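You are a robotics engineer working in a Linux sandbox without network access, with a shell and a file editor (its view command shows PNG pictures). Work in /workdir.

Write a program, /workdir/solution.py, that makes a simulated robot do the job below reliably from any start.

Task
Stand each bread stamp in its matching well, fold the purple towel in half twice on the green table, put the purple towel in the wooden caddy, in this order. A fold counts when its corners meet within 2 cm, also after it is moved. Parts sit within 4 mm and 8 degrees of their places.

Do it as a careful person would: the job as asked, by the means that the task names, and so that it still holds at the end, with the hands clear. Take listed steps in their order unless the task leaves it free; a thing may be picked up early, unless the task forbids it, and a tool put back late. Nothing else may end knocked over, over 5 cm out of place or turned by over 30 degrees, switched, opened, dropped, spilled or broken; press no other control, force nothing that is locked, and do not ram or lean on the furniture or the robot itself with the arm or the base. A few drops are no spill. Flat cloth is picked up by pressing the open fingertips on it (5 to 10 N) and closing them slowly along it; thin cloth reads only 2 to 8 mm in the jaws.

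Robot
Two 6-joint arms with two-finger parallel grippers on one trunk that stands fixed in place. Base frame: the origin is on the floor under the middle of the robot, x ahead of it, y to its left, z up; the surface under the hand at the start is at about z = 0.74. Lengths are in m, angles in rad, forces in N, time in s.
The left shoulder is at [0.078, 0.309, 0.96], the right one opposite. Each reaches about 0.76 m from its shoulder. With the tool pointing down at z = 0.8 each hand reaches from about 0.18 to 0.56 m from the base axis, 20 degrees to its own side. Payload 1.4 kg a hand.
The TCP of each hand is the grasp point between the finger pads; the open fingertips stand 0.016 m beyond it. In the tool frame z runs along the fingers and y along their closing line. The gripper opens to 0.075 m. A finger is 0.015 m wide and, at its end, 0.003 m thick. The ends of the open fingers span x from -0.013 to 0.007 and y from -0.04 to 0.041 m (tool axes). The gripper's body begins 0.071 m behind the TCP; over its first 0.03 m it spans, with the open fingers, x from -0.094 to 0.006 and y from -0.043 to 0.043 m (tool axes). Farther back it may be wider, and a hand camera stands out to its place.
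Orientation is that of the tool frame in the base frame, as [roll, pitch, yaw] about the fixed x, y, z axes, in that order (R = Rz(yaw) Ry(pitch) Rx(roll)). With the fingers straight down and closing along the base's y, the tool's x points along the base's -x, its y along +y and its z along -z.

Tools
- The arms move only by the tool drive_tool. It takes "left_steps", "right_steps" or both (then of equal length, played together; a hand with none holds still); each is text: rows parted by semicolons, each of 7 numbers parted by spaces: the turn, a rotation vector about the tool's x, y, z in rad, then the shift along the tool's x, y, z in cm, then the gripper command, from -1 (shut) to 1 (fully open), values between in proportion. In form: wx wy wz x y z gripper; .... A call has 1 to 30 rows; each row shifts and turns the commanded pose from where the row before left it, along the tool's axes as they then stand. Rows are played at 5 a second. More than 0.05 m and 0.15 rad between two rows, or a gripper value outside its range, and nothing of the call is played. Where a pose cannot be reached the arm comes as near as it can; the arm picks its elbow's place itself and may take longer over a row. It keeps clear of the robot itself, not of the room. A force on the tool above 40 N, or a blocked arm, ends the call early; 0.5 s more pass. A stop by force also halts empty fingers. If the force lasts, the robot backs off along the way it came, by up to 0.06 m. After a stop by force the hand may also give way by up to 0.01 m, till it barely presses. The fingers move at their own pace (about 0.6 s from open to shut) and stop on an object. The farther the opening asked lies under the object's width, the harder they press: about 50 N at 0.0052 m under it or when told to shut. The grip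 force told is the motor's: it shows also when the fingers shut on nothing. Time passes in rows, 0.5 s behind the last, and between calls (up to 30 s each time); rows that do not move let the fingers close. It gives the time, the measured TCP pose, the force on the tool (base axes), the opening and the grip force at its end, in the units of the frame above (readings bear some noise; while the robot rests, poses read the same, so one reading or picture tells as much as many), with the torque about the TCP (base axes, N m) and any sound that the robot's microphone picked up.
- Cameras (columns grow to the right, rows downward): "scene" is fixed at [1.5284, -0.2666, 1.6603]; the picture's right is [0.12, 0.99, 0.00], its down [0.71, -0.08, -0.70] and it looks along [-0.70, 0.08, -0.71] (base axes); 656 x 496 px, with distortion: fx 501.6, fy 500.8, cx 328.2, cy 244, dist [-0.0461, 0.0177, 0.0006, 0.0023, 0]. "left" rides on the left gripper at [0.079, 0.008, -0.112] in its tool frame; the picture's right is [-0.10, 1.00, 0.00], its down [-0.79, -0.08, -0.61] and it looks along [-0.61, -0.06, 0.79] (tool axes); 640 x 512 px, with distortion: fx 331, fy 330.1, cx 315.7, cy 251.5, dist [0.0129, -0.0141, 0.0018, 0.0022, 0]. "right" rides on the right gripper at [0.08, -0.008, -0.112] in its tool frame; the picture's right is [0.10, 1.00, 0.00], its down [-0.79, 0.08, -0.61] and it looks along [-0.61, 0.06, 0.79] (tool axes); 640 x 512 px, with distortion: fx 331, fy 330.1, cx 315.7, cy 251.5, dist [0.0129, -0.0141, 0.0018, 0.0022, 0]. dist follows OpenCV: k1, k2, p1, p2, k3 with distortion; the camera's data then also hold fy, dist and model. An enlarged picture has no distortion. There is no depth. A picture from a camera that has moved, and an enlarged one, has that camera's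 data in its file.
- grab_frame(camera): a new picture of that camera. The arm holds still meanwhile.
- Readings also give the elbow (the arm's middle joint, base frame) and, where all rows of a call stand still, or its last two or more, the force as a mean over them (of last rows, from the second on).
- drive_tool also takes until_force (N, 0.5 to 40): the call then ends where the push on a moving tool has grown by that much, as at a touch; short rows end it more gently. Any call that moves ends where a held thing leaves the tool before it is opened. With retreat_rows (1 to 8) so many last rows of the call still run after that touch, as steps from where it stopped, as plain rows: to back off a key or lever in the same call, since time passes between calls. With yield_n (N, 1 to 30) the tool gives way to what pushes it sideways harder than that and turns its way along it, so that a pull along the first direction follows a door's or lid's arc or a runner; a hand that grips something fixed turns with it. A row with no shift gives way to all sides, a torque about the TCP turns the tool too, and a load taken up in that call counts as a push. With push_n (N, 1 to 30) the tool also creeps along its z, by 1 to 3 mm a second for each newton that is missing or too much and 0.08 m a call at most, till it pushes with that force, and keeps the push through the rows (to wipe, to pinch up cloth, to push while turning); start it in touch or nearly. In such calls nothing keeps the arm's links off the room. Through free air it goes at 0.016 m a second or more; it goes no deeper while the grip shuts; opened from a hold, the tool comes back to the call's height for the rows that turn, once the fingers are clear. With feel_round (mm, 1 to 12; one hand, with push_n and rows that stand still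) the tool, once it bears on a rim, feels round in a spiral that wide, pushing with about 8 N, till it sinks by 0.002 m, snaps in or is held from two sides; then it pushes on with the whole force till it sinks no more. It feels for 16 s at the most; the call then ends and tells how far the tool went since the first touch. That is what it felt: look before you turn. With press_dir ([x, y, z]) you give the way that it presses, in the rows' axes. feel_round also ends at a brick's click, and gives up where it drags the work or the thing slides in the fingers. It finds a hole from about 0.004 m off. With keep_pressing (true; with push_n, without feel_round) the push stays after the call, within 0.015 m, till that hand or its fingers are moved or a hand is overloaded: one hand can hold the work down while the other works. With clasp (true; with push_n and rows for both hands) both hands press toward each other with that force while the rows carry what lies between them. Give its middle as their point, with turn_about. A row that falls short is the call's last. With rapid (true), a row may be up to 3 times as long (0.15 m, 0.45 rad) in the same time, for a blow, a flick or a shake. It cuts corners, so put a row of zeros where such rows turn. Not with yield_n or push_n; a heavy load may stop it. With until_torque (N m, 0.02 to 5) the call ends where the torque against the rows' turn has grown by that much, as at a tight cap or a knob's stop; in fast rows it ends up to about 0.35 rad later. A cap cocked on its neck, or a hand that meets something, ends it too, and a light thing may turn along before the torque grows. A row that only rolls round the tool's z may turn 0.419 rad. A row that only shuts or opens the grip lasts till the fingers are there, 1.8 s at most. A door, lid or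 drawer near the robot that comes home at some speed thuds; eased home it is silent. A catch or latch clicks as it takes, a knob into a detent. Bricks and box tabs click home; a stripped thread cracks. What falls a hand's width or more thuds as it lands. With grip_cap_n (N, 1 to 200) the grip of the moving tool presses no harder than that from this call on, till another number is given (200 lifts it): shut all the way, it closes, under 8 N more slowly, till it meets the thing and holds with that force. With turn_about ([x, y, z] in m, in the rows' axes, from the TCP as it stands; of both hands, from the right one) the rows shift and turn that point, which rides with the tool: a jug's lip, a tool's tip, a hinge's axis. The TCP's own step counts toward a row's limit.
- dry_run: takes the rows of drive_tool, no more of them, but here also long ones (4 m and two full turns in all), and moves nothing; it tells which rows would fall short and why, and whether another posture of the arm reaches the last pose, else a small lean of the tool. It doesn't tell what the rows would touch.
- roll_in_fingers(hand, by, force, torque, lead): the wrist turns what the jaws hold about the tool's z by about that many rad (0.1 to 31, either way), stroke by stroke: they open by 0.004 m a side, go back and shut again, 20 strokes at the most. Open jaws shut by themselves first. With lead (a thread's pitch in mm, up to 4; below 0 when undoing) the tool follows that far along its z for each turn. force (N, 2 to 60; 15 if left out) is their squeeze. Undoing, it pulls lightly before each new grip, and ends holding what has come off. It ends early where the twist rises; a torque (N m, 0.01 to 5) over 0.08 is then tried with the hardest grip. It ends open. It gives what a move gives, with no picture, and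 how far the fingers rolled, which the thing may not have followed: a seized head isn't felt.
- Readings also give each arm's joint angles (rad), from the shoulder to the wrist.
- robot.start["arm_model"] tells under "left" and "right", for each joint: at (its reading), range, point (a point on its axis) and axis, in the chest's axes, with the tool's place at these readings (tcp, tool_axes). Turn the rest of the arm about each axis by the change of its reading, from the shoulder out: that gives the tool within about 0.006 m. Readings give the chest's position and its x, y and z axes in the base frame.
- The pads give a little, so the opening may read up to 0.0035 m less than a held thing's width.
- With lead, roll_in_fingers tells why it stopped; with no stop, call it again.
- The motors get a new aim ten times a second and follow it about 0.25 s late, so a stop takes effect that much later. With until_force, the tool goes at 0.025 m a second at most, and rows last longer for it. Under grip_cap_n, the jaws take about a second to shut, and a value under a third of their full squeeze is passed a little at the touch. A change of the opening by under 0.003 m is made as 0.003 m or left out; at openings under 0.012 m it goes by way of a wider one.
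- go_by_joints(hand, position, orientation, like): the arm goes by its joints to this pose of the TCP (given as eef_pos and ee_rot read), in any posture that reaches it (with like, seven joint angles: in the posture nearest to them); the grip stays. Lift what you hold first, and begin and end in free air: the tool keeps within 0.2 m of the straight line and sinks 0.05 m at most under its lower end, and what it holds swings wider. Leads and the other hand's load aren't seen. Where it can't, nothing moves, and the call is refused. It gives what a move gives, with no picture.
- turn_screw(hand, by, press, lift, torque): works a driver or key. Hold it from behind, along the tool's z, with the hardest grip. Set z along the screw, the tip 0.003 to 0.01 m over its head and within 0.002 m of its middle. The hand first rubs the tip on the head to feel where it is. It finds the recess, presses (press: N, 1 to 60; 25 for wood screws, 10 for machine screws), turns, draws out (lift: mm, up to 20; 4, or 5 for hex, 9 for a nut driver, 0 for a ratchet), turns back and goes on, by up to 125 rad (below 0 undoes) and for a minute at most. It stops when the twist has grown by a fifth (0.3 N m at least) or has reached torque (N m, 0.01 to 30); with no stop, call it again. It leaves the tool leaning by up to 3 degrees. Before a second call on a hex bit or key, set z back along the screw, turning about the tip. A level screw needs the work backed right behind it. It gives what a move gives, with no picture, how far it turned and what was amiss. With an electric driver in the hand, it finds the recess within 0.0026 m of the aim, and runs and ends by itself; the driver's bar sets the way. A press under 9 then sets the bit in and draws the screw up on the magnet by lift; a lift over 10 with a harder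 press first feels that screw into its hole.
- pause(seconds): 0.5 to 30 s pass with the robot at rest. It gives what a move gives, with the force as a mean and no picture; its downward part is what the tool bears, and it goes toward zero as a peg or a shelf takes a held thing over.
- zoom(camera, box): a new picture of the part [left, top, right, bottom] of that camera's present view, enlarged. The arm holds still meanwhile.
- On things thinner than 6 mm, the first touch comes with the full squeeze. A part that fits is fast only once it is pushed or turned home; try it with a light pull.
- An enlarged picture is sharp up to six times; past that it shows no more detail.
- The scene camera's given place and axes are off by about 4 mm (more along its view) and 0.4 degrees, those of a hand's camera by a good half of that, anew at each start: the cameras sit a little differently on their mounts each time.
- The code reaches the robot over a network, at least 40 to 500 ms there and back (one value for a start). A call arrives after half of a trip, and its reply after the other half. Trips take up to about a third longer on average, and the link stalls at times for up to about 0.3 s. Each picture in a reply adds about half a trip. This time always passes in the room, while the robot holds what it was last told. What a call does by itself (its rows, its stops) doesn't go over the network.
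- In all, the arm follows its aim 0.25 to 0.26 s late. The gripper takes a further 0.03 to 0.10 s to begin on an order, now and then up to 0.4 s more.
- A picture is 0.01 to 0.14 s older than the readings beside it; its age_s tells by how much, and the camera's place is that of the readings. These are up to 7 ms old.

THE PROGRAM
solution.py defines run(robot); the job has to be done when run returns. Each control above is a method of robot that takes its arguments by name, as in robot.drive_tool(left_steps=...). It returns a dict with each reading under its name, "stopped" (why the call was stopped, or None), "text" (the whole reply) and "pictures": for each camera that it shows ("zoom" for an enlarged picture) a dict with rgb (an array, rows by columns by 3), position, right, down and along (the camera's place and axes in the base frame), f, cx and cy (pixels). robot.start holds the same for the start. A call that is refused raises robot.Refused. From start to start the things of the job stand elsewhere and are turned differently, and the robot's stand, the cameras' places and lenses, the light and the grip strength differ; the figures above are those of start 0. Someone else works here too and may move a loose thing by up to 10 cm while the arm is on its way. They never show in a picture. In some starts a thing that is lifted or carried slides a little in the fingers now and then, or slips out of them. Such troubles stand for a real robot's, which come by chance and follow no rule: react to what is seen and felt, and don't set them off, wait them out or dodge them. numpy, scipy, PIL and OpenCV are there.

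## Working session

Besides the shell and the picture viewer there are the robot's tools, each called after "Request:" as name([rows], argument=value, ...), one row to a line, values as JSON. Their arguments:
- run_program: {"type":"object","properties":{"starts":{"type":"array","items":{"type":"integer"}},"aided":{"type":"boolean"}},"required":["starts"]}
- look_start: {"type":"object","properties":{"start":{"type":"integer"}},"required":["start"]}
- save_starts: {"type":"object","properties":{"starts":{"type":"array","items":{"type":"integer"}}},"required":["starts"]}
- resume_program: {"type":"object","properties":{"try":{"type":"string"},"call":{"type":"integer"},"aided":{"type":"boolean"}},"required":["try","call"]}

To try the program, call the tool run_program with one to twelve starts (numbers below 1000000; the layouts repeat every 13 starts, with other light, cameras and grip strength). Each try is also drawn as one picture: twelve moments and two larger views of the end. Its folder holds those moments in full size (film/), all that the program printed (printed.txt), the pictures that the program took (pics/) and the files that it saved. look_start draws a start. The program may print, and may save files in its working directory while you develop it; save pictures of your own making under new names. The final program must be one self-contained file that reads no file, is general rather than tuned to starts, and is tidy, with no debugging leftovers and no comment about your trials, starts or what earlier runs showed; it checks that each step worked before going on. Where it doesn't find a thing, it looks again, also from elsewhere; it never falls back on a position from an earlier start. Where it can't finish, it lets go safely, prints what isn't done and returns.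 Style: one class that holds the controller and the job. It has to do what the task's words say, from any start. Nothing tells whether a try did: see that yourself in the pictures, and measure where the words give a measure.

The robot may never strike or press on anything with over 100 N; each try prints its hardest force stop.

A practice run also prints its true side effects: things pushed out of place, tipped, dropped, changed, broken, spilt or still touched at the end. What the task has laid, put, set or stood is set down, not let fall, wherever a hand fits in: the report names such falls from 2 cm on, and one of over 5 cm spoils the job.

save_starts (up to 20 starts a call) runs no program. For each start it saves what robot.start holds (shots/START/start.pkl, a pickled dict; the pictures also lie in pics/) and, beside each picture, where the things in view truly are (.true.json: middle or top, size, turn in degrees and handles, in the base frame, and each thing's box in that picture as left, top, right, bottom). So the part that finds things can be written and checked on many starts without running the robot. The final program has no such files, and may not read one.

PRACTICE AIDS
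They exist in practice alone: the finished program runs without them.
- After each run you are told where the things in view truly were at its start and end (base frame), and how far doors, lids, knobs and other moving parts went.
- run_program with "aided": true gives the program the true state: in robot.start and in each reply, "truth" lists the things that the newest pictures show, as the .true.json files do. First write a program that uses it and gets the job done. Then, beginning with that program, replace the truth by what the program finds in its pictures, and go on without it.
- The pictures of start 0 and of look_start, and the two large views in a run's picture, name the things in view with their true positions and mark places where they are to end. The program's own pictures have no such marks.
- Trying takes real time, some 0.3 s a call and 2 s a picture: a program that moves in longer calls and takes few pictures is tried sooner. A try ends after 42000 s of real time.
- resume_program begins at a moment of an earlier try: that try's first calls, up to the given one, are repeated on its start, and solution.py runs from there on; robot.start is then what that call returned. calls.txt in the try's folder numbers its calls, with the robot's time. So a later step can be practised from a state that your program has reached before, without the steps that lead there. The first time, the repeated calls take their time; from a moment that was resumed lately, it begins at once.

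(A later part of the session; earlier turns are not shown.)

```bash
cd /workdir && cat src/b_job.py && cat src/dev_tail.py && cat src/e56.py
```

```text
# ---------------------------------------------------------------- the controller and the job

class Job:
    def __init__(self, robot):
        self.robot, self.reading = robot, robot.start
        self.error = {hand: np.zeros(15) for hand in SIDE}
        self.aim = {hand: self.read_pose(hand) for hand in SIDE}
        self.goal = {hand: Step(*self.aim[hand], FULL_OPENING, 0.0) for hand in SIDE}
        self.trim = {hand: np.zeros(6) for hand in SIDE}
        self.scene_fix = np.eye(3), np.zeros(3)
        self.overview = self.caddy = self.board = self.table_corner = self.held = None
        self.stamps = {}

    # ---- moving

    def read_pose(self, hand):
        return np.array(self.reading[hand + "_eef_pos"]), Rotation.from_euler("xyz", self.reading[hand + "_ee_rot"]).as_matrix()

    def width(self, hand):
        return self.reading[hand + "_width"]

    def true_pose(self, hand, q):
        """Where the tool truly is when the joints read these angles."""
        position, axes = pose_of(hand, q + self.error[hand][JOINTS])
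        return position + self.error[hand][BASE], axes

    def joints(self, hand, position, axes):
        """What the joints read when the tool truly is at this pose."""
        return joints_of(hand, position - self.error[hand][BASE], axes, self.error[hand][JOINTS])[0]

    def pose(self, hand):
        """Where the tool truly is."""
        return self.true_pose(hand, joints_of(hand, *self.read_pose(hand))[0])

    def room(self, hand, position, axes):
        """The room to the limits of reach at a true pose; below 0 the pose can't be reached."""
        return joints_of(hand, position - self.error[hand][BASE], axes, self.error[hand][JOINTS])[1]

    def drive(self, plans, pace=0.045, **options):
        """Leads one hand or both through lists of steps; returns why the robot stopped, or None."""
        rows = {hand: [self.goal[hand]] for hand in plans}
        for stage in zip(*plans.values()):
            count = 1
            for hand, wish in zip(plans, stage):
                start = rows[hand][-1]
                end = start._replace(**{name: value for name, value in wish._asdict().items() if value is not None})
                rows[hand].append(end)
                count = max(count, wish.rows or 1, np.linalg.norm(end.position - start.position) / pace + abs(end.push - start.push) / 4,
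                            np.linalg.norm(turn_between(start.axes, end.axes)) / 0.135 + abs(end.push - start.push) / 7)
            for row in rows.values():
                row[-1:] = [between(*row[-2:], part) for part in np.linspace(0, 1, int(np.ceil(count)) + 1)[1:]]
        for hand, row in rows.items():
            if min(self.room(hand, step.position, step.axes) for step in row[1:]) < -0.02:
                raise Trouble(f"the {hand} hand can't reach that far")
        for first in range(1, len(row), 30):
            steps = {hand + "_steps": ";".join(self.row_to(hand, step) for step in row[first:first + 30]) for hand, row in rows.items()}
            self.reading = self.robot.drive_tool(**steps, **options)
            stop = self.reading["stopped"] or ("out of reach" if "out of reach" in self.reading["text"] else None)
            if stop:
                for hand in plans:
                    self.take_over(hand)
                return stop
        return None

    def row_to(self, hand, step):
        """The row that leads on to a step. To push down, the soft joints are aimed as far past it as they will yield."""
        q = self.joints(hand, step.position, step.axes) + self.trim[hand]
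        if step.push:
            heights = np.array([fingertips(*self.true_pose(hand, q + 1e-4 * one))[2] for one in np.eye(7, 6)])
            q = q - step.push * (heights[:6] - heights[6]) / 1e-4 / JOINT_STIFFNESS
        (position, axes), (old_position, old_axes) = pose_of(hand, q), self.aim[hand]
        self.aim[hand], self.goal[hand] = (position, axes), step
        row = *turn_between(old_axes, axes), *(100 * (position - old_position) @ old_axes), 2 * step.opening / FULL_OPENING - 1
        return " ".join(f"{value:.5f}" for value in row)

    def take_over(self, hand):
        """Goes on from where the tool is, as the robot does after a stop."""
        self.aim[hand], self.trim[hand] = self.read_pose(hand), np.zeros(6)
        self.goal[hand] = Step(*self.pose(hand), self.goal[hand].opening, 0.0)

    def sweep(self, hand, start, end, count=None):
        """Steps that lead from one step to another by even turns of the joints."""
        first, last = self.joints(hand, *start[:2]), self.joints(hand, *end[:2])
        count = count or int(abs(last - first).max() / 0.25) + 1
        return [Step(*self.true_pose(hand, q), end.opening, end.push) for q in np.linspace(first, last, count + 1)[1:]]

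    def swing(self, targets):
        """Sweeps of equal length that lead each hand to its target."""
        count = max(len(self.sweep(hand, self.goal[hand], target)) for hand, target in targets.items())
        return {hand: self.sweep(hand, self.goal[hand], target, count) for hand, target in targets.items()}

    def rest_pose(self, hand):
        position = np.array([0.24, 0.42 * SIDE[hand], 1.06])
        return position, tool_axes(heading(position - shoulder(hand)), 0.3)

    def park(self, *hands):
        self.drive(self.swing({hand: Step(*self.rest_pose(hand), FULL_OPENING) for hand in hands}))

    # ---- looking

    def scene_view(self, point=None, width=None):
        """A picture from the scene camera: all of it, or enlarged to this width around a point."""
        if point is None:
            picture = self.robot.grab_frame(camera="scene")["pictures"]["scene"]
        else:
            size = np.array(self.overview.image.shape[1::-1])
            half = np.minimum(width * self.overview.K[0, 0] / np.linalg.norm(point - self.overview.t) / 2, size[0] / 2) * size / size[0]
            middle = np.clip(project(self.overview, point), half, size - half)
            picture = self.robot.zoom(camera="scene", box=[int(value) for value in (*(middle - half), *(middle + half))])["pictures"]["zoom"]
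        view = make_view(picture)
        view.R, view.t = self.scene_fix[0] @ view.R, view.t + self.scene_fix[1]
        if point is None:
            self.overview = view
        return view

    def hand_view(self, hand):
        view = make_view(self.robot.grab_frame(camera=hand)["pictures"][hand])
        position, axes = self.read_pose(hand)
        view.hand, view.joints = hand, joints_of(hand, position, axes)[0]
        view.mount = axes.T @ view.R, (view.t - position) @ axes
        view.R, view.t = self.hand_camera(view)
        return view

    def mounted(self, view):
        """The true axes and place, in the tool's frame, of the camera that took a hand's picture."""
        (axes, origin), error = view.mount, self.error[view.hand]
        return axes @ turn(error[CAMERA_TURN]), origin + axes @ error[CAMERA_SHIFT]

    def hand_camera(self, view):
        (position, axes), (mount_axes, mount_origin) = self.true_pose(view.hand, view.joints), self.mounted(view)
        return axes @ mount_axes, position + axes @ mount_origin

    def look_at(self, hand, point, distance, tilt=0.0, roll=0.0, swerve=0.0):
        """A hand's picture that has the point in the part that the fingers leave free."""
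        for swerve, tilt, distance in product(swerve * np.linspace(1, 0, 6), np.arange(tilt, 1.2, 0.1), distance + np.arange(3) * 0.05):
            axes = tool_axes(heading(point - shoulder(hand)) + swerve, tilt, roll)
            position = point - axes @ (distance * np.array([-0.34, 0, 0.94]) + [0.079, 0, -0.112])
            if position[2] > TABLE_Z + 0.15 and self.room(hand, position, axes) > 0.08:
                self.drive({hand: self.swing({hand: Step(position, axes, FULL_OPENING)})[hand] + [Step(rows=1)]})
                return self.hand_view(hand)
        raise Trouble(f"the {hand} hand has no view of {point.round(2)}")

    # ---- calibration

    def find_caddy(self):
        """Finds the caddy with the scene camera; returns the enlarged view of it."""
        axes, origin = find_rectangle(self.scene_view(), (WOOD, WHITE), (0.145, 0.14), TABLE_Z + 0.015)
        view, fits = self.scene_view(origin, 0.62), []
        for quarter in range(4):
            caddy = caddy_body(axes @ turn(quarter * np.pi / 2 * Z), origin)
            caddy.t = on_level(view, project(view, origin) + best_shift(view, caddy, 24)[0], TABLE_Z)
            align_flat([view], caddy, (14, 8, 4))
            fits.append((best_shift(view, caddy, 0)[1], caddy))
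        score, self.caddy = max(fits, key=lambda fit: fit[0])
        if score < 0.45:
            raise Trouble("the caddy was not found")
        align_flat([view], self.caddy, (3, 2))
        return view

    def calibrate(self):
        """Finds the errors of both arms and of the scene camera, and the caddy's place, from views of the caddy."""
        self.park(*SIDE)
        scene, sightings, finger_ends = self.find_caddy(), [], []
        for hand in (RIGHT, LEFT):
            views = [self.hand_view(hand)]
            for distance, tilt, roll in ((0.36, 0.0, 0.0), (0.3, 0.5, 0.8), (0.32, 0.4, -0.8)):
                views.append(self.look_at(hand, placed(self.caddy, 0.03 * Y), distance, tilt, roll))
                fit = align_camera(views[-1], self.caddy, 50)
                if fit.share > 0.5 and fit.count > 250:
                    spread = np.linalg.inv(fit.certainty) + np.diag(np.repeat([0.002, 0.0006], 3) ** 2)
                    sightings.append((views[-1], np.linalg.cholesky(np.linalg.inv(spread)).T))
                    self.fit_errors(sightings, finger_ends)
            pixels = fingertip_pixels(views)
            finger_ends += [(views[0], pixels)] * (pixels is not None)
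            self.park(hand)
        if min(sum(view.hand == hand for view, _ in sightings) for hand in SIDE) < 2:
            raise Trouble("the hands' cameras don't see the caddy well")
        axes, origin = scene.R, scene.t
        shift, spin = self.fit_errors(sightings, finger_ends)
        self.caddy.R, self.caddy.t = spin @ self.caddy.R, self.caddy.t + shift
        align_camera(scene, self.caddy, 50, (0.01, 0.012))
        self.scene_fix = scene.R @ axes.T @ self.scene_fix[0], scene.t - origin + self.scene_fix[1]
        self.table_corner = near_right_corner(self.scene_view(), self.caddy.t)

    def fit_errors(self, sightings, finger_ends):
        """Fits the arms' errors to where the hands' cameras saw the caddy and their own fingers.

        Returns the shift and the turn of the caddy that go with them.
        """
        def residuals(values):
            self.error = {LEFT: values[:15], RIGHT: values[15:30]}
            shift, spin = np.array([*values[30:32], 0]), turn(values[32] * Z)
            misses = [values / np.r_[ERROR_SPREAD, ERROR_SPREAD, 0.015, 0.015, 0.006]]
            for hand in SIDE:  # pointing down ahead of its shoulder, a hand is within millimetres of where it reads
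                ahead = shoulder(hand) + [0.34, 0, -0.11]
                misses.append((self.true_pose(hand, joints_of(hand, ahead, tool_axes(0, 0))[0])[0] - ahead) / 0.004)
            for view, weight in sightings:
                axes, origin = self.hand_camera(view)
                misses.append(weight @ np.r_[turn_between(spin @ view.R, axes), origin - spin @ (view.t - self.caddy.t) - self.caddy.t - shift])
            for view, pixels in finger_ends:
                axes, origin = self.mounted(view)
                misses.append((project(Record(K=view.K, R=axes, t=origin), FINGER_ENDS) - pixels).ravel() / 0.5)
            return np.concatenate(misses)

        solution = least_squares(residuals, np.zeros(33), x_scale=0.01, loss="soft_l1", f_scale=2)
        self.fit_log = solution
        residuals(solution.x)
        for hand in SIDE:
            self.goal[hand] = Step(*self.true_pose(hand, joints_of(hand, *self.aim[hand])[0]), *self.goal[hand][2:])
        return np.array([*solution.x[30:32], 0]), turn(solution.x[32] * Z)

import builtins, os, pickle, time
np.set_printoptions(precision=4, suppress=True, linewidth=170)
def log(*a):
    with open('log.txt', 'a') as f: builtins.print(*a, file=f)
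def things(r): return {t['name'] + ('_top' if 'top' in t else ''): t for t in r.get('truth', [])}
def start_no(): return int(os.getcwd().split('start')[-1].split('_')[0])
class Spy:
    def __init__(s, robot): s.r = robot; s.start = robot.start; s.Refused = robot.Refused; s.truth = things(robot.start); s.n = 0; s.pics = []
    def __getattr__(s, name):
        def call(**kw):
            r = getattr(s.r, name)(**kw); s.n += 1; s.truth.update(things(r)); s.last = r
            x = [l for l in r['text'].split('\n') if not l.startswith(('left_', 'right_', 'chest', 'clock', 'left joints', 'right joints'))]
            if any(x) and name == "drive_tool": log('  TEXT', s.n, ' '.join(x)[:300])
            return r
        return call
class Dev(Job):
    def __init__(s, robot):
        super().__init__(Spy(robot))
    def drive(s, *a, **k):
        r = super().drive(*a, **k)
        if s.overview is not None: s.save()
        return r
    def show(s, *hands, tag=''):
        for h in hands:
            p, R = s.pose(h); g, G = s.goal[h][:2]
            dq = joints_of(h, *s.read_pose(h))[0] - joints_of(h, *s.aim[h])[0]
            log(tag, '#%d' % s.robot.n, h[0], 't', s.reading['clock'], p, 'err', ((p - g) * 1000).round(1), np.degrees(G @ turn_between(G, R)).round(1), 'dq', (dq * 1000).round(), 'F', s.reading[h + '_force'], 'w', s.width(h), s.reading[h + '_grip_force'])
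    def towel(s, tag=''):
        t = s.robot.truth['purple towel']
        C = np.array(t['own_corners']); D = np.linalg.norm(C[:, None] - C[None], axis=2)
        log('TOWEL', tag, '#%d' % s.robot.n, C.round(3).tolist(), 'd01,02,03,12,13,23', (D[np.triu_indices(4, 1)] * 1000).round(), 'top', t['top_z'], 'open', t['lies_open'])
        return C
    def save(s, name='state.pkl'):
        pickle.dump({k: v for k, v in s.__dict__.items() if k not in ('robot', 'reading', 'fit_log') and not k.startswith('overview')} | dict(goal={h: tuple(g) for h, g in s.goal.items()}, overview=Record(K=s.overview.K, R=s.overview.R, t=s.overview.t, image=np.zeros((*s.overview.image.shape[:2], 0)))), open('%03d_' % s.robot.n + name, 'wb'))
    def load(s, f):
        d = pickle.load(open(f, 'rb')); s.__dict__.update(d)
        s.goal = {h: Step(*g) for h, g in d['goal'].items()}; s.overview.image = np.zeros((496, 656, 0))
    def z(s, p, w=0.6, tag=''):
        s.scene_view(np.array(p, float), w); return s.towel(tag)

def dry(j, plans):
    aim, goal = dict(j.aim), dict(j.goal)
    k = {h + '_steps': ';'.join(j.row_to(h, s._replace(opening=0.0)) for s in plans[h]) for h in plans}
    j.aim, j.goal = aim, goal
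    return j.robot.dry_run(**k)
Dev.note = lambda s, **k: log('  note', '#%d' % s.robot.n, ' '.join(f'{a} {np.round(b, 4)}' for a, b in k.items()))
def _peek(s, p, tag, w=0.4):
    s.z(p, w, tag); log('    widths', s.width(LEFT), s.width(RIGHT))
Dev.peek = _peek
def _folded_points(s, middle, width):
    P = Job.folded_points(s, middle, width); s.towel('seen'); s.save(); return P
Dev.folded_points = _folded_points
def _find_towel(s):
    T = Job.find_towel(s); C = s.towel('flat'); log('   found', T.middle, C.mean(0), heading(T.across), T.whole); return T
Dev.find_towel = _find_towel
def _calibrate(s):
    Job.calibrate(s); s.off = s.caddy.t - s.robot.truth['wooden caddy']['centre']; s.off[2] = 0; s.save()
    log('CAL off', s.off, 'yaw', heading(s.caddy.R[:, 0]), 'corner', s.table_corner, 'chi', (s.fit_log.fun[39:] ** 2).mean().round(2), len(s.fit_log.fun), *[(s.error[h] * 1000).round().astype(int) for h in SIDE])
Dev.calibrate = _calibrate
def true_mid(s, kind):
    t = s.robot.truth.get(STAMP_NAMES[kind] + ' bread stamp')
    return (np.array(t['centre']) + s.off, t['tilt']) if t else (np.zeros(3), None)
def report(s, tag, stamp):
    c, tilt = true_mid(s, stamp.kind)
    log('   ', tag, '#%d' % s.robot.n, 't', s.reading['clock'], 'kind', stamp.kind, 'est-true', ((placed(stamp, 0.046 * Z) - c) * 1000).round(1), 'tilt', round(np.degrees(np.arccos(min(1, stamp.R[2, 2]))), 1), tilt, 'true-well', ((c - 0.046 * Z - s.well(stamp.kind)) * 1000).round(1), 'w', s.width(LEFT))
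def keep(s, view, tag):
    v = Record(**{k: x for k, x in vars(view).items() if k not in ('chance', 'image')}, rgb=np.uint8(view.image.clip(0, 255).round()))
    pickle.dump(dict(view=v, truth=dict(s.robot.truth), off=getattr(s, 'off', None), caddy=s.caddy, board=s.board, stamps=s.stamps, held=s.held, pose=s.pose(LEFT), corner=s.table_corner), open('%03d_%s.view' % (s.robot.n, tag), 'wb'))
    return view
Dev.hand_view = lambda s, hand: keep(s, Job.hand_view(s, hand), hand)
Dev.scene_view = lambda s, *a: keep(s, Job.scene_view(s, *a), 'scene')
def _survey(s):
    Job.survey(s); b = s.robot.truth['stamp board']
    log('SURVEY board', ((s.board.t - b['centre'] - s.off) * 1000).round(1), np.degrees(heading(s.board.R[:, 0])).round(1), b['yaw'] - 90)
    for st in s.stamps.values(): report(s, 'found', st)
    s.save()
Dev.survey = _survey
def _see_held(s, view, *a):
    st = Job.see_held(s, view, *a); report(s, 'held', st); return st
Dev.see_held = _see_held
def desc(A):
    az = heading(A[:, 1]) - np.pi / 2; return 'az %d tilt %d' % ((np.degrees(az) + 180) % 360 - 180, np.degrees(np.arctan2(A[:, 2] @ level(az), -A[2, 2])))
def _take(s, stamp, grasp):
    log('TAKE #%d' % s.robot.n, stamp.kind, 'cost %.2f' % grasp.cost, grasp.along, desc(grasp.step.axes), 'real %d' % (time.time() - T0)); Job.take(s, stamp, grasp)
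Dev.take = _take
def _release(s, opening):
    k = s.held.kind; log('    release', desc(s.goal[LEFT].axes))
    try: Job.release(s, opening)
    finally:
        if k in s.stamps: report(s, 'SET', s.stamps[k])
    s.save()
Dev.release = _release
T0 = time.time()
def print(*a): log('PRINT', *a); builtins.print(*a)
def _settle(s, *a, **k):
    n = s.robot.n; Job.settle(s, *a, **k); log('    settle', s.robot.n - n, ((s.pose(LEFT)[0] - s.goal[LEFT].position) * 1000).round(1))
Dev.settle = _settle
Dev.peek_hand = lambda s, tag: s.hand_view(LEFT) if getattr(s, 'verbose', 0) else None
OVER = 0.065
def slide(j, start, end, push=4, gap=0.06):
    axes = j.cloth_axes(RIGHT, [start + 0.03 * Z, end + 0.03 * Z], X)
    j.drive(j.swing({RIGHT: tips_at(start + 0.04 * Z, axes, gap)}))
    j.drive({RIGHT: [tips_at(start + 0.008 * Z, axes), tips_at(start, axes, push=push, rows=2), tips_at(end, axes), Step(rows=1), Step(push=0), tips_at(end + 0.05 * Z, axes)]}, pace=0.03)
def run(robot):
    j = Dev(robot); j.load('/workdir/runs/065_start0/034_state.pkl'); ye = j.table_corner[1]
    points = j.folded_points(flat([j.table_corner[0] + 0.1, j.caddy.t[1] - 0.41]), 0.6)
    mid = flat(points.mean(0)); right = border_of(points, mid, -Y, 0.04)
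    mid = (border_of(points, right + 0.08 * Y, X) + border_of(points, right + 0.08 * Y, -X)) / 2
    slide(j, flat([mid[0], right[1] + OVER + 0.02]), flat([mid[0] + 0.015, ye + 0.02]))
    j.park(RIGHT)
    points = j.folded_points(flat([j.table_corner[0] + 0.1, ye + 0.18]), 0.6)
    seen_corner = corner_of(points, Y - X); near = border_of(points, flat([mid[0], ye + 0.03]), -X)
    spot = seen_corner + [0.072, -0.014, 0]
    axes = j.cloth_axes(RIGHT, [spot, spot + 0.08 * Z], Y)
    j.drive(j.swing({RIGHT: tips_at(spot + [-0.04, 0, 0.08], axes, 0.048)}))
    points = towel_points(j.hand_view(RIGHT), spot, 0.003)
    corner = corner_of(points, Y - X)
    bite = j.pinch({RIGHT: border_of(points, corner + 0.072 * X, Y) - 0.014 * Y}, {RIGHT: axes}, 0.048, -Y, 0.004)[RIGHT]
    over = TOWEL_LENGTH - (seen_corner[1] - ye)
    end = flat([near[0] + bite[0] - corner[0], ye - over + (corner - bite)[1] - 0.009])
    j.note(seen_corner=seen_corner, corner=corner, bite=bite, near=near, end=end, over=over)
    def laid(back, height, lean, *rest, **named):
        return j.leaning(RIGHT, end + [0, back, height], turn(lean * X) @ tool_axes(0, 0.1), X, *rest, **named)
    span = bite[1] - end[1]
    j.drive({RIGHT: [tips_at(bite + 0.02 * Z, axes, push=0, rows=2), laid(span - 0.05, 0.08, 0), laid(span - 0.14, 0.14, 0.15), laid(0.13, 0.125, 0.4), laid(0.05, 0.055, 0.7), laid(0, 0.008, 0.9), Step(rows=1)]}, pace=0.025)
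    j.peek(end + 0.08 * Y, 'laid')
    j.drive({RIGHT: [laid(0, 0.008, 0.9, 0.025, rows=2), Step(rows=1), laid(-0.05, 0.03, 0.9, rows=3), laid(-0.06, 0.1, 0.6)]})
    j.park(RIGHT)
    points = j.folded_points(flat([j.table_corner[0] + 0.1, ye + 0.08]), 0.4)
    loop = border_of(points, flat(points.mean(0)), Y, 0.04)
    mid = (border_of(points, loop - 0.05 * Y, X) + border_of(points, loop - 0.05 * Y, -X)) / 2
    slide(j, mid, flat([j.table_corner[0] + 0.11, j.caddy.t[1] - 0.24]), 3)
    j.park(RIGHT); j.peek(flat([j.table_corner[0] + 0.1, j.caddy.t[1] - 0.3]), 'end'); log('real', time.time() - T0)
```

```bash
cd /workdir && cat src/a_head.py
```

```text
"""Stands five bread stamps in their wells, folds a towel twice and lays it in the caddy.

Things are found by fitting their known shapes to the pictures. The caddy also serves as the
target against which the scene camera and the joints of both arms are calibrated.
Lengths are in m and angles in rad, in the base frame unless a comment says otherwise.
"""
from collections import namedtuple
from contextlib import suppress
from itertools import product
from types import SimpleNamespace as Record

import cv2
import numpy as np
from scipy.optimize import least_squares
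from scipy.spatial.transform import Rotation

X, Y, Z = np.eye(3)
TABLE_Z, TABLE_LENGTH = 0.74, 1.2

LEFT, RIGHT = "left", "right"
SIDE = {LEFT: 1, RIGHT: -1}
JOINT_RANGE = np.array([[-2.58, 3.01], [-1.53, 2.05], [0.04, 3.05], [-1.53, 1.53], [0.04, 3.1], [-2.05, 2.05]])
JOINT_STIFFNESS = np.array([80, 80, 80, 10, 10, 10])  # N m per rad
UPPER_ARM, FOREARM = 0.264, np.array([0.245, 0, 0.06])
WRIST_TO_TCP = np.array([0.044, 0, 0.1663])
FINGERTIP = np.array([-0.003, 0, 0.016])
FULL_OPENING = 0.075
HAND = np.zeros(3), np.eye(3)  # the tool's pose in its own frame
FINGER_SECTIONS = ((0.016, -0.007, 0.003), (0.008, -0.012, 0.005), (0, -0.018, 0.007), (-0.01, -0.027, 0.01), (-0.02, -0.036, 0.013),
                   (-0.03, -0.047, 0.017), (-0.04, -0.06, 0.022), (-0.052, -0.094, 0.026), (-0.068, -0.094, 0.027))  # z, least x, thickness
FINGER_ENDS = np.array([[0.003, 0.04, 0.016], [0.003, -0.04, 0.016]])  # as a hand's camera sees them, in tool axes

# The five stamps and their wells go by their colours, from the largest to the smallest.
RED, YELLOW, WHITE, GREEN, BLUE, WOOD, TABLE, BOARD, GREY, PURPLE, SHADED_WOOD = range(11)
STAMP_NAMES = ("largest", "large", "medium", "small", "smallest")
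HEAD_RADIUS = np.array([0.027, 0.0235, 0.02, 0.017, 0.014])
WELLS = np.array([[x, 0.101, 0.008] for x in (-0.1034, -0.0388, 0.0188, 0.0704, 0.1165)])
TOWEL_WIDTH, TOWEL_LENGTH = 0.317, 0.46
HOVER = 0.06  # how far from a stamp the open hand stops to look at it
HALF_SPAN = 0.175  # from the open towel's middle to where a hand takes it

# Each colour as a chain of regressions on g = log(green), r = log(red) - g and b = log(blue) - g:
# mean and spread of g; mean, slope on g and spread of r; mean, slopes on g and r, spread of b.
COLOURS = np.float32([
    [3.48, 0.45, 1.30, -0.25, 0.15, -0.37, 0.08, -0.09, 0.12],
    [4.52, 0.45, 0.42, -0.28, 0.07, -1.43, -0.38, -1.64, 0.19],
    [4.89, 0.33, 0.11, -0.16, 0.05, -0.18, 0.00, -1.04, 0.05],
    [4.24, 0.45, -0.67, -0.19, 0.19, -0.85, 0.05, 0.16, 0.12],
    [3.81, 0.45, -0.37, -0.12, 0.17, 0.34, -0.07, -0.52, 0.08],
    [4.71, 0.40, 0.38, -0.33, 0.07, -0.67, -0.10, -1.12, 0.17],
    [5.05, 0.35, -0.25, 0.20, 0.08, -0.21, 0.15, 0.00, 0.07],
    [5.12, 0.22, 0.15, -0.22, 0.04, -0.37, 0.10, -1.57, 0.05],
    [3.65, 0.42, 0.06, 0.01, 0.07, -0.13, 0.05, -0.06, 0.09],
    [4.55, 0.45, 0.44, -0.35, 0.11, 0.40, -0.10, 0.59, 0.08]])


# A stage of a move: the TCP's pose, the jaws' opening, a downward push in N and the least number of
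# rows to take for it. What is None stays as it was.
Step = namedtuple("Step", "position axes opening push rows", defaults=[None] * 5)


# What an arm's readings miss: offsets of its joints, a shift of its base, and a turn and a shift of its camera.
JOINTS, BASE, CAMERA_TURN, CAMERA_SHIFT = slice(0, 6), slice(6, 9), slice(9, 12), slice(12, 15)
ERROR_SPREAD = np.r_[0.004, 0.004, 0.004, 0.06, 0.04, 0.05, np.repeat([0.05, 0.003], 3), 0.002, 0.002, 0.003]


class Trouble(Exception):
    """A step did not go as planned."""


# ---------------------------------------------------------------- geometry and kinematics

def turn(vector):
    return cv2.Rodrigues(np.asarray(vector, float))[0]


def turn_between(start, end):
    """The rotation vector, in the axes of start, that leads to end."""
    return Rotation.from_matrix(start.T @ end).as_rotvec()


def unit(vector):
    return vector / np.linalg.norm(vector, axis=-1, keepdims=True)


def heading(vector):
    return np.arctan2(vector[1], vector[0])


def level(angle):
    return np.array([np.cos(angle), np.sin(angle), 0])


def flat(point):
    return np.array([point[0], point[1], TABLE_Z])


def tool_axes(azimuth, tilt, roll=0.0):
    """Fingers down, then tilted to point toward the azimuth, then rolled about themselves."""
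    return turn(azimuth * Z) @ turn(-tilt * Y) @ np.diag([-1.0, 1, -1]) @ turn(roll * Z)


def fingertips(position, axes):
    return position + axes @ FINGERTIP


def tips_at(point, axes, *rest, **named):
    """The step that brings the middle of the fingertips to a point."""
    return Step(point - axes @ FINGERTIP, axes, *rest, **named)


def between(start, end, part):
    position, opening, push = (old + part * (new - old) for old, new in
                               ((start.position, end.position), (start.opening, end.opening), (start.push, end.push)))
    return Step(position, start.axes @ turn(part * turn_between(start.axes, end.axes)), opening, push)


def shoulder(hand):
    return np.array([0.06, 0.3 * SIDE[hand], 0.96])


def pose_of(hand, q):
    """The position and axes of the TCP at these joint angles."""
    side = SIDE[hand]
    axes = turn(-side * q[0] * Z)
    position = shoulder(hand) + axes @ (0.02 * X)
    for angle, link in ((q[1], UPPER_ARM * Z), (q[2] - np.pi / 2, FOREARM), (q[3], 0.074 * X)):
        axes = axes @ turn(angle * Y)
        position = position + axes @ link
    axes = axes @ turn(side * (q[4] - np.pi / 2) * Z) @ turn(-side * q[5] * X) @ turn(np.pi / 2 * Y)
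    return position + axes @ WRIST_TO_TCP, axes


def joints_of(hand, position, axes, offsets=0):
    """The joint angles for one pose or many, and the room they leave to their limits (below 0: out of reach)."""
    x, y, z = np.moveaxis(position - axes @ WRIST_TO_TCP - shoulder(hand), -1, 0)
    (_, jaw_x, tool_x), (_, jaw_y, tool_y), (_, jaw_z, tool_z) = np.moveaxis(axes, (-2, -1), (0, 1))
    azimuth = np.arctan2(y, x)
    tool, jaw = (tool_x + 1j * tool_y) / np.exp(1j * azimuth), (jaw_x + 1j * jaw_y) / np.exp(1j * azimuth)
    lean = np.arcsin(np.clip(tool.imag, -1, 1))
    pitch = (np.arctan2(-tool_z, tool.real) + np.pi / 2) % (2 * np.pi) - np.pi / 2
    pitched = (jaw.real + 1j * jaw_z) * np.exp(1j * pitch)
    roll = np.arctan2(pitched.imag, jaw.imag * np.cos(lean) - pitched.real * np.sin(lean))
    out, up = np.hypot(x, y) - 0.02 - 0.074 * np.cos(pitch), z + 0.074 * np.sin(pitch)
    span, fore = np.hypot(out, up), np.linalg.norm(FOREARM)
    bend = np.arccos(np.clip((span ** 2 - UPPER_ARM ** 2 - fore ** 2) / (2 * UPPER_ARM * fore), -1, 1))
    lift = np.arctan2(out, up) - np.arctan2(fore * np.sin(bend), UPPER_ARM + fore * np.cos(bend))
    elbow, side = bend + np.arctan2(FOREARM[2], FOREARM[0]), SIDE[hand]
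    q = np.stack([-side * azimuth, lift, elbow, pitch - lift - elbow + np.pi / 2, np.pi / 2 + side * lean, -side * roll], -1) - offsets
    return q, np.minimum(10 * (UPPER_ARM + fore - span), np.minimum(q - JOINT_RANGE[:, 0], JOINT_RANGE[:, 1] - q).min(-1))


# ---------------------------------------------------------------- shapes
# A body has axes R and an origin t. It consists of cones (x, y, r0, z0, r1, z1, colour) around
# its z and of boxes (two corners, colour). Colour -1 marks a surface of no definite colour.

def lathe(x, y, profile, colours):
    return [(x, y, *profile[i], *profile[i + 1], colour) for i, colour in enumerate(colours)]


def caddy_body(axes, origin):
    cones = []
    for kind, ((x, y, floor), r) in enumerate(zip(WELLS, HEAD_RADIUS)):
        ring = [(r + 0.0043, floor), (r + 0.0043, 0.0246), (r + 0.003, 0.0247), (r + 0.0005, floor)]
        cones += lathe(x, y, ring, [kind] * 3)
    x, y, wall, floor, top = 0.1448, 0.14, 0.0065, 0.008, 0.0288
    walls = [(-x, at, x, at + wall) for at in (-y, 0.062, y - wall)] + [(at, -y, at + wall, y) for at in (-x, x - wall)]
    boxes = [(-x, -y, 0, x, y, floor, SHADED_WOOD)]
    boxes += [(x0, y0, top - 1e-5, x1, y1, top, WOOD) for x0, y0, x1, y1 in walls]
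    boxes += [(x0, y0, floor, x1, y1, top - 1e-5, SHADED_WOOD) for x0, y0, x1, y1 in walls]
    return Record(R=axes, t=origin, cones=np.array(cones), boxes=np.array(boxes))


def board_body(axes, origin):
    return Record(R=axes, t=origin, cones=np.zeros((0, 7)), boxes=np.array([[-0.16, -0.04, 0, 0.16, 0.04, 0.01, BOARD]]))


def stamp_profile(kind):
    """Radius and height along a stamp, from the ends of its pins to the end of its handle."""
    r = HEAD_RADIUS[kind]
    return np.array([(0, 0), (r - 0.002, 0.0001), (r - 0.002, 0.0099), (r, 0.01), (r, 0.0183), (r, 0.0256), (r, 0.0262),
                     (0.0086, 0.036), (0.0132, 0.0697), (0.0124, 0.0864), (0.0067, 0.092), (0, 0.0921)])


def stamp_body(kind, axes, origin):
    cones = lathe(0, 0, stamp_profile(kind), [-1, -1, -1, WOOD, kind] + [WOOD] * 6)
    return Record(R=axes, t=origin, cones=np.array(cones), boxes=np.zeros((0, 7)), kind=kind)


def placed(body, points):
    return points @ body.R.T + body.t


def covers(body, points):
    """Whether these points lie over the base of the caddy or over the board."""
    return (abs((points - body.t) @ body.R[:, :2]) < body.boxes[0, 3:5]).all(-1)


def carried(body, start, end):
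    """A body as it lies after its holder has moved from one pose to another."""
    spin = end[1] @ start[1].T
    return Record(**{**vars(body), "R": spin @ body.R, "t": end[0] + spin @ (body.t - start[0])})


# ---------------------------------------------------------------- pictures

def make_view(picture):
    """An undistorted picture with its camera (K, R, t) and each pixel's chance of each colour."""
    matrix = np.array([[picture["f"], 0, picture["cx"]], [0, picture.get("fy", picture["f"]), picture["cy"]], [0, 0, 1]])
    rgb = picture["rgb"]
    if picture.get("dist") is not None:
        rgb = cv2.undistort(rgb, matrix, np.array(picture["dist"], float))
    image = cv2.GaussianBlur(rgb.astype(np.float32), (0, 0), 0.7)
    axes = Rotation.from_matrix(np.stack([picture[name] for name in ("right", "down", "along")], 1)).as_matrix()
    return Record(image=image, chance=colour_chances(image), K=matrix, R=axes, t=np.array(picture["position"], float))


def colour_chances(image):
    """How well each pixel suits each colour, from 0 to 1, after balancing the picture on the table's green."""
    red, green, blue = cv2.split(np.log(image + 6))
    tones = np.array([green, red - green, blue - green])
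    table = (tones[0] > 4.3) & (tones[1] < -0.1) & (abs(tones[2] + 0.2) < 0.25)
    if table.mean() > 0.03:
        tones -= 0.7 * (np.median(tones[:, table], axis=1) - COLOURS[TABLE, [0, 2, 5]])[:, None, None]
    chance = []
    for g0, g_spread, r0, r_on_g, r_spread, b0, b_on_g, b_on_r, b_spread in COLOURS:
        g, r, b = tones[0] - g0, tones[1] - r0, tones[2] - b0
        miss = (g / g_spread) ** 2 + ((r - r_on_g * g) / r_spread) ** 2 + ((b - b_on_g * g - b_on_r * r) / b_spread) ** 2
        chance.append((1 + miss / 8) ** -4.5 / (g_spread * r_spread * b_spread) ** 0.7)
    chance = np.array(chance) / sum(chance) * np.clip((image.max(2) - 8) / 20, 0, 1)
    chance[WOOD] += 0.3 * (chance[WHITE] + chance[BOARD] + chance[YELLOW])
    return np.concatenate([chance, [np.maximum(chance[WOOD], 0.6 * np.clip((70 - image.max(2)) / 30, 0, 1) * (tones[1] > 0.1))]])


def project(view, points):
    seen = (points - view.t) @ view.R @ view.K.T
    return seen[..., :2] / np.maximum(seen[..., 2:], 1e-3)


def rays(view, pixels):
    return np.concatenate([pixels, np.ones_like(pixels[..., :1])], -1) @ np.linalg.inv(view.K).T @ view.R.T


def on_level(view, pixels, height):
    ray = rays(view, pixels)
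    return view.t + ray * (height - view.t[2]) / np.minimum(ray[..., 2:], -1e-6)


def chance_at(view, colour, pixels):
    """The chance of a colour at these pixels; 0 outside the picture."""
    height, width = view.image.shape[:2]
    x, y = np.moveaxis(np.rint(pixels).astype(int), -1, 0)
    return view.chance[colour, y.clip(0, height - 1), x.clip(0, width - 1)] * ((x >= 0) & (x < width) & (y >= 0) & (y < height))


def cast(view, pixels, bodies):
    """Depth, colour and body index (-1: the table) of what these pixels should show."""
    ray = rays(view, pixels)
    depth = (TABLE_Z - view.t[2]) / np.minimum(ray[:, 2], -1e-6)
    colour, owner = np.full(len(ray), TABLE), np.full(len(ray), -1)
    for index, body in enumerate(bodies):
        eye, way = (view.t - body.t) @ body.R, ray @ body.R + 1e-12
        wx, wy, wz = way.T[:, :, None]
        x, y, r0, z0, r1, z1, colours = body.cones.T
        slope = (r1 - r0) / (z1 - z0)
        dx, dy, radius = eye[0] - x, eye[1] - y, r0 + slope * (eye[2] - z0)
        a, b = wx ** 2 + wy ** 2 - (slope * wz) ** 2, dx * wx + dy * wy - radius * slope * wz
        root = b * b - a * (dx ** 2 + dy ** 2 - radius ** 2)
        hits = (np.array([-1, 1])[:, None, None] * np.sqrt(abs(root)) - b) / a
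        part = (eye[2] + hits * wz - z0) / (z1 - z0)
        hits = np.where((root > 0) & (part >= 0) & (part <= 1) & (hits > 0), hits, np.inf).min(0)
        low, high = (body.boxes[:, :3] - eye) / way[:, None], (body.boxes[:, 3:6] - eye) / way[:, None]
        enter, leave = np.minimum(low, high).max(2), np.maximum(low, high).min(2)
        hits = np.hstack([hits, np.where((enter < leave) & (enter > 0), enter, np.inf)])
        nearer = hits.min(1) < depth
        depth[nearer], owner[nearer] = hits.min(1)[nearer], index
        colour[nearer] = np.r_[colours, body.boxes[:, 6]][hits.argmin(1)[nearer]]
    return depth, colour, owner


def outline(view, body):
    """Points on a body's rims, level edges and silhouette, and their tangents, in its own frame."""
    eye = (view.t - body.t) @ body.R
    gap = 4 * max(np.linalg.norm(eye), 0.15) / view.K[0, 0]
    points, tangents, lines = [], [], []
    for x, y, r0, z0, r1, z1, _ in body.cones:
        middle = np.array([x, y, 0])
        for radius, z in [(r0, z0), (r1, z1)] if z1 < z0 else [(r0, z0)]:
            angles = np.linspace(0, 2 * np.pi, int(2 * np.pi * radius / gap), endpoint=False)
            around = np.c_[np.cos(angles), np.sin(angles), 0 * angles]
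            points.append(middle + radius * around + z * Z)
            tangents.append(np.cross(Z, around))
        grazing = (r0 + (r1 - r0) * (eye[2] - z0) / (z1 - z0)) / np.hypot(eye[0] - x, eye[1] - y)
        if abs(grazing) < 1 and abs(z1 - z0) > 0.002:
            for angle in heading(eye - middle) + np.array([1, -1]) * np.arccos(grazing):
                lines.append((middle + r0 * level(angle) + z0 * Z, middle + r1 * level(angle) + z1 * Z))
    for x0, y0, z0, x1, y1, z1, _ in body.boxes:
        for z in (z0, z1) if z1 - z0 > 0.001 else ():
            corners = np.array([[x0, y0, z], [x1, y0, z], [x1, y1, z], [x0, y1, z]])
            lines += zip(corners, np.roll(corners, 1, 0))
    for start, end in lines:
        count = max(1, int(np.linalg.norm(end - start) / gap))
        points.append(start + (np.arange(count)[:, None] + 0.5) / count * (end - start))
        tangents.append(np.tile(unit(end - start), (count, 1)))
    return np.vstack(points), np.vstack(tangents)


def expected_edges(view, body, others, shading=False):
    """The outline points that should show as a change of colour, or also those with a change of shade only."""
    points, tangents = outline(view, body)
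    pixels = project(view, placed(body, points))
    normals = unit((project(view, placed(body, points + 1e-4 * tangents)) - pixels) @ [[0, 1], [-1, 0]] + 1e-12)
    distance = (placed(body, points) - view.t) @ view.R[:, 2]
    keep = (pixels > 4).all(1) & (pixels < np.array(view.image.shape[1::-1]) - 5).all(1) & (distance > 0.02)
    points, pixels, normals, distance = points[keep], pixels[keep], normals[keep], distance[keep]
    probes = np.vstack([pixels + step * normals for step in (-2, -0.15, 0.15, 2)])
    depth, colour, owner = (found.reshape(4, -1) for found in cast(view, probes, [body, *others]))
    unhidden = depth[1:3].min(0) > distance - 0.002 - 0.004 * (depth[1:3].max(0) > distance + 0.004)
    keep = (colour[1] != colour[2]) & (colour[0] == colour[1]) & (colour[2] == colour[3]) & (colour.min(0) >= 0)
    keep &= unhidden & (owner[1:3] == 0).any(0) & (shading | ~np.isin(colour, (WOOD, SHADED_WOOD)).all(0))
    return Record(view=view, points=points[keep], pixels=pixels[keep], normals=normals[keep],
                  before=colour[1][keep], after=colour[2][keep])


def match_edges(edges, reach):
    """Where, within reach pixels along its normal, each expected edge is seen, and how surely."""
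    view, steps = edges.view, np.arange(-reach - 3, reach + 3.01, 0.5)
    line = (edges.pixels[:, None] + steps[:, None] * edges.normals[:, None]).astype(np.float32)
    before, after = chance_at(view, edges.before[:, None], line), chance_at(view, edges.after[:, None], line)
    fit = np.sqrt(np.maximum(before[:, :-12], before[:, 2:-10]) * np.maximum(after[:, 12:], after[:, 10:-2]))
    shade = np.sqrt(cv2.remap(view.image, line, None, cv2.INTER_LINEAR, borderMode=cv2.BORDER_REPLICATE) + 4)
    change = shade[:, 7:-5] - shade[:, 5:-7]
    change = np.linalg.norm(change - 0.6 * change.mean(2, keepdims=True), axis=2)
    steps, rows, around = steps[6:-6], np.arange(len(line)), np.array([[-1], [0], [1]])
    best = (fit * np.sqrt(change) * (1 - 0.3 * (steps / reach) ** 2)).argmax(1).clip(1, len(steps) - 2)
    for _ in range(2):
        best = (best + change[rows, best + around].argmax(0) - 1).clip(1, len(steps) - 2)
    low, peak, high = change[rows, best + around]
    offset = steps[best] + 0.5 * np.clip(0.5 * (low - high) / np.minimum(low - 2 * peak + high, -1e-6), -0.5, 0.5)
    edges.found = edges.pixels + offset[:, None] * edges.normals
    edges.weight = np.clip((fit[rows, best] - 0.15) / 0.4, 0, 1)
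    return edges


def best_shift(view, body, reach, others=()):
    """The shift of the whole outline that suits the colours best, and its score from 0 to 1."""
    edges = expected_edges(view, body, others)
    if not len(edges.points):
        return np.zeros(2), 0.0
    some = slice(None, None, len(edges.points) // 200 + 1)
    steps = np.arange(-reach, reach + 1, 2)
    shifts = np.array(list(product(steps, steps)))[:, None]
    pixels, across = edges.pixels[some] + shifts, 3 * edges.normals[some]
    score = np.sqrt(chance_at(view, edges.before[some], pixels - across) * chance_at(view, edges.after[some], pixels + across)).mean(1)
    return shifts[score.argmax(), 0], score.max()


def align(views, body, put, start, spread, reaches, others=()):
    """Fits the values with which put() places a body or a camera so that the body's edges lie as seen."""
    values = start = np.array(start, float)
    for reach in reaches:
        put(values)
        edges = [expected_edges(view, body, others, reach < 4) for view in views]
        edges = [match_edges(one, reach) for one in edges if len(one.points) > 3]
        if not edges:
            return Record(values=values, count=0, share=0.0, certainty=np.zeros((len(start), len(start))))
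        weight, scale = np.concatenate([one.weight for one in edges]), max(0.5, reach / 4)

        def misses(trial):
            put(trial)
            return np.concatenate([((project(e.view, placed(body, e.points)) - e.found) * e.normals).sum(1) for e in edges])

        def residuals(trial):
            miss = misses(trial)
            return np.r_[weight * np.sign(miss) * scale * np.sqrt(np.log1p((miss / scale) ** 2)), (trial - start) / spread]

        solution = least_squares(residuals, values, x_scale=0.01, max_nfev=15)
        values = solution.x
    good = (weight > 0.5) & (abs(misses(values)) < 1.2)
    return Record(values=values, count=good.sum(), share=good.mean(), certainty=solution.jac.T @ solution.jac)


def align_camera(view, body, reach, spread=(0.1, 0.02), others=()):
    """Moves a view's camera to where it sees the body as the picture does."""
    axes, origin = view.R, view.t

    def put(values):
        view.R, view.t = axes @ turn(values[:3]), origin + values[3:]

    shift = best_shift(view, body, reach, others)[0] / view.K[0, 0]
    return align([view], body, put, [shift[1], -shift[0], 0, 0, 0, 0], np.repeat(spread, 3), (14, 8, 4, 3, 2), others)


def align_flat(views, body, reaches=(14, 8, 4, 3, 2), others=()):
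    """Slides and turns a body on the table to where the views show it."""
    axes, origin = body.R, body.t

    def put(values):
        body.R, body.t = turn(values[2] * Z) @ axes, origin + [values[0], values[1], 0]

    return align(views, body, put, np.zeros(3), np.array([0.05, 0.05, 0.3]), reaches, others)


def find_rectangle(view, colours, half, height, others=()):
    """Turn and place of the rectangle of these colours and half size that is best ringed by the table."""
    grid = np.stack(np.meshgrid(np.arange(0.1, 1.1, 0.01), np.arange(-0.8, 0.9, 0.01), [height], indexing="ij"), -1)[:, :, 0]
    pixels = project(view, grid)
    hidden = cast(view, pixels.reshape(-1, 2), others)[2].reshape(grid.shape[:2]) >= 0
    inside = sum(chance_at(view, one, pixels) for one in colours).clip(0, 1) * ~hidden
    outside = np.maximum(chance_at(view, TABLE, pixels), hidden)
    cells = np.stack(np.meshgrid(*[np.arange(-26, 27) * 0.01] * 2, indexing="ij"), -1)
    best = []
    for angle in np.radians(np.arange(-90, 90, 4)):
        beyond = (abs(cells @ turn(angle * Z)[:2, :2]) - half).max(-1)
        masks = np.float32([beyond < 0, (beyond > 0.01) & (beyond < 0.03)])
        score = sum(cv2.filter2D(seen, -1, mask / mask.sum(), borderType=cv2.BORDER_CONSTANT) for seen, mask in zip((inside, outside), masks))
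        best.append((score.max(), angle, score.argmax()))
    _, angle, index = max(best)
    return turn(angle * Z), np.append(grid.reshape(-1, 3)[index, :2], TABLE_Z)


def fingertip_pixels(views):
    """Where a hand's pictures show the ends of its dark open fingers, or None."""
    light, seen = np.sqrt(np.max([view.image.max(2) for view in views], 0)), []
    for column, row in project(Record(K=views[0].K, R=views[0].mount[0], t=views[0].mount[1]), FINGER_ENDS).astype(int) - 20:
        patch = light[row:row + 40, column:column + 40]
        dark, bright = np.percentile(patch, [10, 55])
        finger = np.clip(2 * (bright - patch) / (bright - dark + 1e-6) - 0.5, 0, 1)
        finger *= cv2.dilate(np.uint8(largest_patch(finger > 0.5)), np.ones((3, 3)))
        area = finger.sum(1).cumsum()
        if area[0] > 0 or area[-1] < 100 or bright - dark < 2:
            return None
        seen.append([column + np.interp(40, area, (finger @ np.arange(40)).cumsum()) / 40, row + np.interp(40, area, np.arange(40))])
    return np.array(seen)


def largest_patch(mask):
    count, labels, stats, _ = cv2.connectedComponentsWithStats(mask.astype(np.uint8))
    return labels == 1 + stats[1:, cv2.CC_STAT_AREA].argmax() if count > 1 else mask


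def table_grid(middle, half, cell, height=0.002):
    """Points in rows along y and columns along x around a point of the table."""
    xs, ys = (at + cell * np.arange(-round(reach / cell), round(reach / cell) + 1) for at, reach in zip(middle, half))
    return np.stack(np.meshgrid(xs, ys, [TABLE_Z + height], indexing="ij"), -1)[:, :, 0]


def from_above(view, grid):
    """The chances of the towel's ground, of its stripes and of the table at the points of a grid."""
    pixels = project(view, grid).astype(np.float32)
    layers = view.chance[PURPLE], view.chance[WHITE] + view.chance[BOARD], view.chance[TABLE]
    return np.stack([cv2.remap(layer.astype(np.float32), pixels, None, cv2.INTER_LINEAR) for layer in layers], -1)


def near_right_corner(view, point):
    """The corner of the table that is nearest to the robot and on its right."""
    grid = table_grid(point, (0.4, 0.9), 0.002, 0)
    seen = from_above(view, grid)
    top = largest_patch(cv2.morphologyEx(np.uint8(seen[..., 0] + seen[..., 2] > 0.5), cv2.MORPH_CLOSE, np.ones((9, 1))))
    near, right = grid[top.argmax(0)[top.any(0)], 0, 0], grid[0, top.argmax(1)[top.any(1)], 1]
    return flat([np.percentile(near, 30), np.median(right)])


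def towel_points(view, middle, height=0.002):
    """The points of a 1 mm grid around a place at which the view shows the towel."""
    grid = table_grid(middle, (0.35, 0.4), 0.001, height)
    seen = from_above(view, grid)
    purple = cv2.morphologyEx(np.uint8(seen[..., 0] > 0.5), cv2.MORPH_OPEN, np.ones((3, 3))) * (grid[..., 0] > 0.2)
    near = cv2.dilate(purple, cv2.getStructuringElement(cv2.MORPH_ELLIPSE, (29, 29)))
    cloth = near * (seen[..., 0] + seen[..., 1] > 0.5)
    return grid[largest_patch(cv2.morphologyEx(cv2.morphologyEx(cloth, cv2.MORPH_CLOSE, np.ones((5, 5))), cv2.MORPH_OPEN, np.ones((3, 3))))]


def corner_of(points, way):
    """The corner of a patch of points that lies farthest along a diagonal way."""
    reach = points @ unit(way)
    return flat(points[reach > reach.max() - 0.003].mean(0) + 0.003 * unit(way))


def border_of(points, through, way, half=0.015):
    """Where a patch of points ends along a way, going by a band around the line through a point."""
    along, beside = (points - through) @ way, (points - through) @ np.cross(Z, way)
    lanes = [along[abs(beside - at) < 0.001] for at in np.arange(-half, half, 0.002)]
    ends = [lane.max() for lane in lanes if len(lane)]
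    if len(ends) < len(lanes) / 2:
        raise Trouble("an edge is not seen where it should be")
    return flat(through + np.median(ends) * way)


def table_points(view, middle):
    """The points of a 1 mm grid around a place at which the view shows the bare table."""
    grid = table_grid(middle, (0.08, 0.08), 0.001, 0)
    return grid[largest_patch(cv2.morphologyEx(np.uint8(from_above(view, grid)[..., 2] > 0.5), cv2.MORPH_OPEN, np.ones((3, 3))))]


def cloth_shift(close_view, view, point):
    """How far the cloth around a point lies, in a close view, from where another view has it."""
    close, wide = from_above(close_view, table_grid(point, (0.08, 0.08), 0.001)), from_above(view, table_grid(point, (0.1, 0.1), 0.001))
    close, wide = (cv2.GaussianBlur(seen, (0, 0), 1.5) for seen in (close, wide))
    both = cv2.matchTemplate(wide.sum(2), close.sum(2), cv2.TM_CCORR)
    score = cv2.matchTemplate(wide, close, cv2.TM_CCORR) / np.maximum(both, 500)
    shifts = table_grid(np.zeros(2), (0.02, 0.02), 0.001)[..., :2]
    best = np.unravel_index((score - 15 * (shifts ** 2).sum(2)).argmax(), score.shape)
    return np.append(-shifts[best], 0), score[best]
```

```bash
cd /workdir && cat src/build.sh src/last.sh src/st.sh && ls runs | tail -30
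```

```text
#!/bin/sh
# build.sh experiment.py
cd /workdir/src; cat a_head.py a_stamps.py a_clear.py b_job.py $(ls c_*.py 2>/dev/null) dev_tail.py "$1" > ../solution.py; python -c "import ast;ast.parse(open('../solution.py').read())"
#!/bin/sh
# last.sh N cols scale [runs]: logs of the last runs, and their last N pictures in v/a.png (v/b.png ...)
cd /workdir; date; set -- "${1:-6}" "${2:-3}" "${3:-0.8}" "${4:-1}"; names="a b c d e f g h i j k l"
for d in $(ls -d runs/* | tail -$4); do n=${names%% *}; names=${names#* }
echo "== $n $d last call $(tail -n 1 $d/calls.txt)"; grep -v "${SKIP:-note.*lag}" $d/log.txt | cut -c1-230; grep -A22 Traceback $d/printed.txt | grep -v '\^\|~~' | cut -c1-160 | tail -7; python dev/mont.py $n $2 $3 $(ls $d/pics/*.png | tail -$1); done
#!/bin/sh
cd /workdir; date; for d in $(ls -d runs/* | tail -${1:-1}); do echo "== $d $(tail -n 1 $d/calls.txt)"; grep -v "${SKIP:-routes\|values}" $d/log.txt | sed 's/  */ /g' | cut -c1-170; grep -A30 Traceback $d/printed.txt | grep -v '\^\|~~' | cut -c1-160 | tail -7; done
050_start4
051_start4
052_start4
053_start0
053_start9
054_start9
055_start9
056_start9
057_start9
058_start9
059_start9
060_start0
061_start9
062_start0
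063_start0
064_start0
065_start0
066_start0
067_start0
068_start0
069_start0
070_start5
071_start0
072_start10
072_start5
073_start10
073_start5
074_start5
075_start5
076_start0
```

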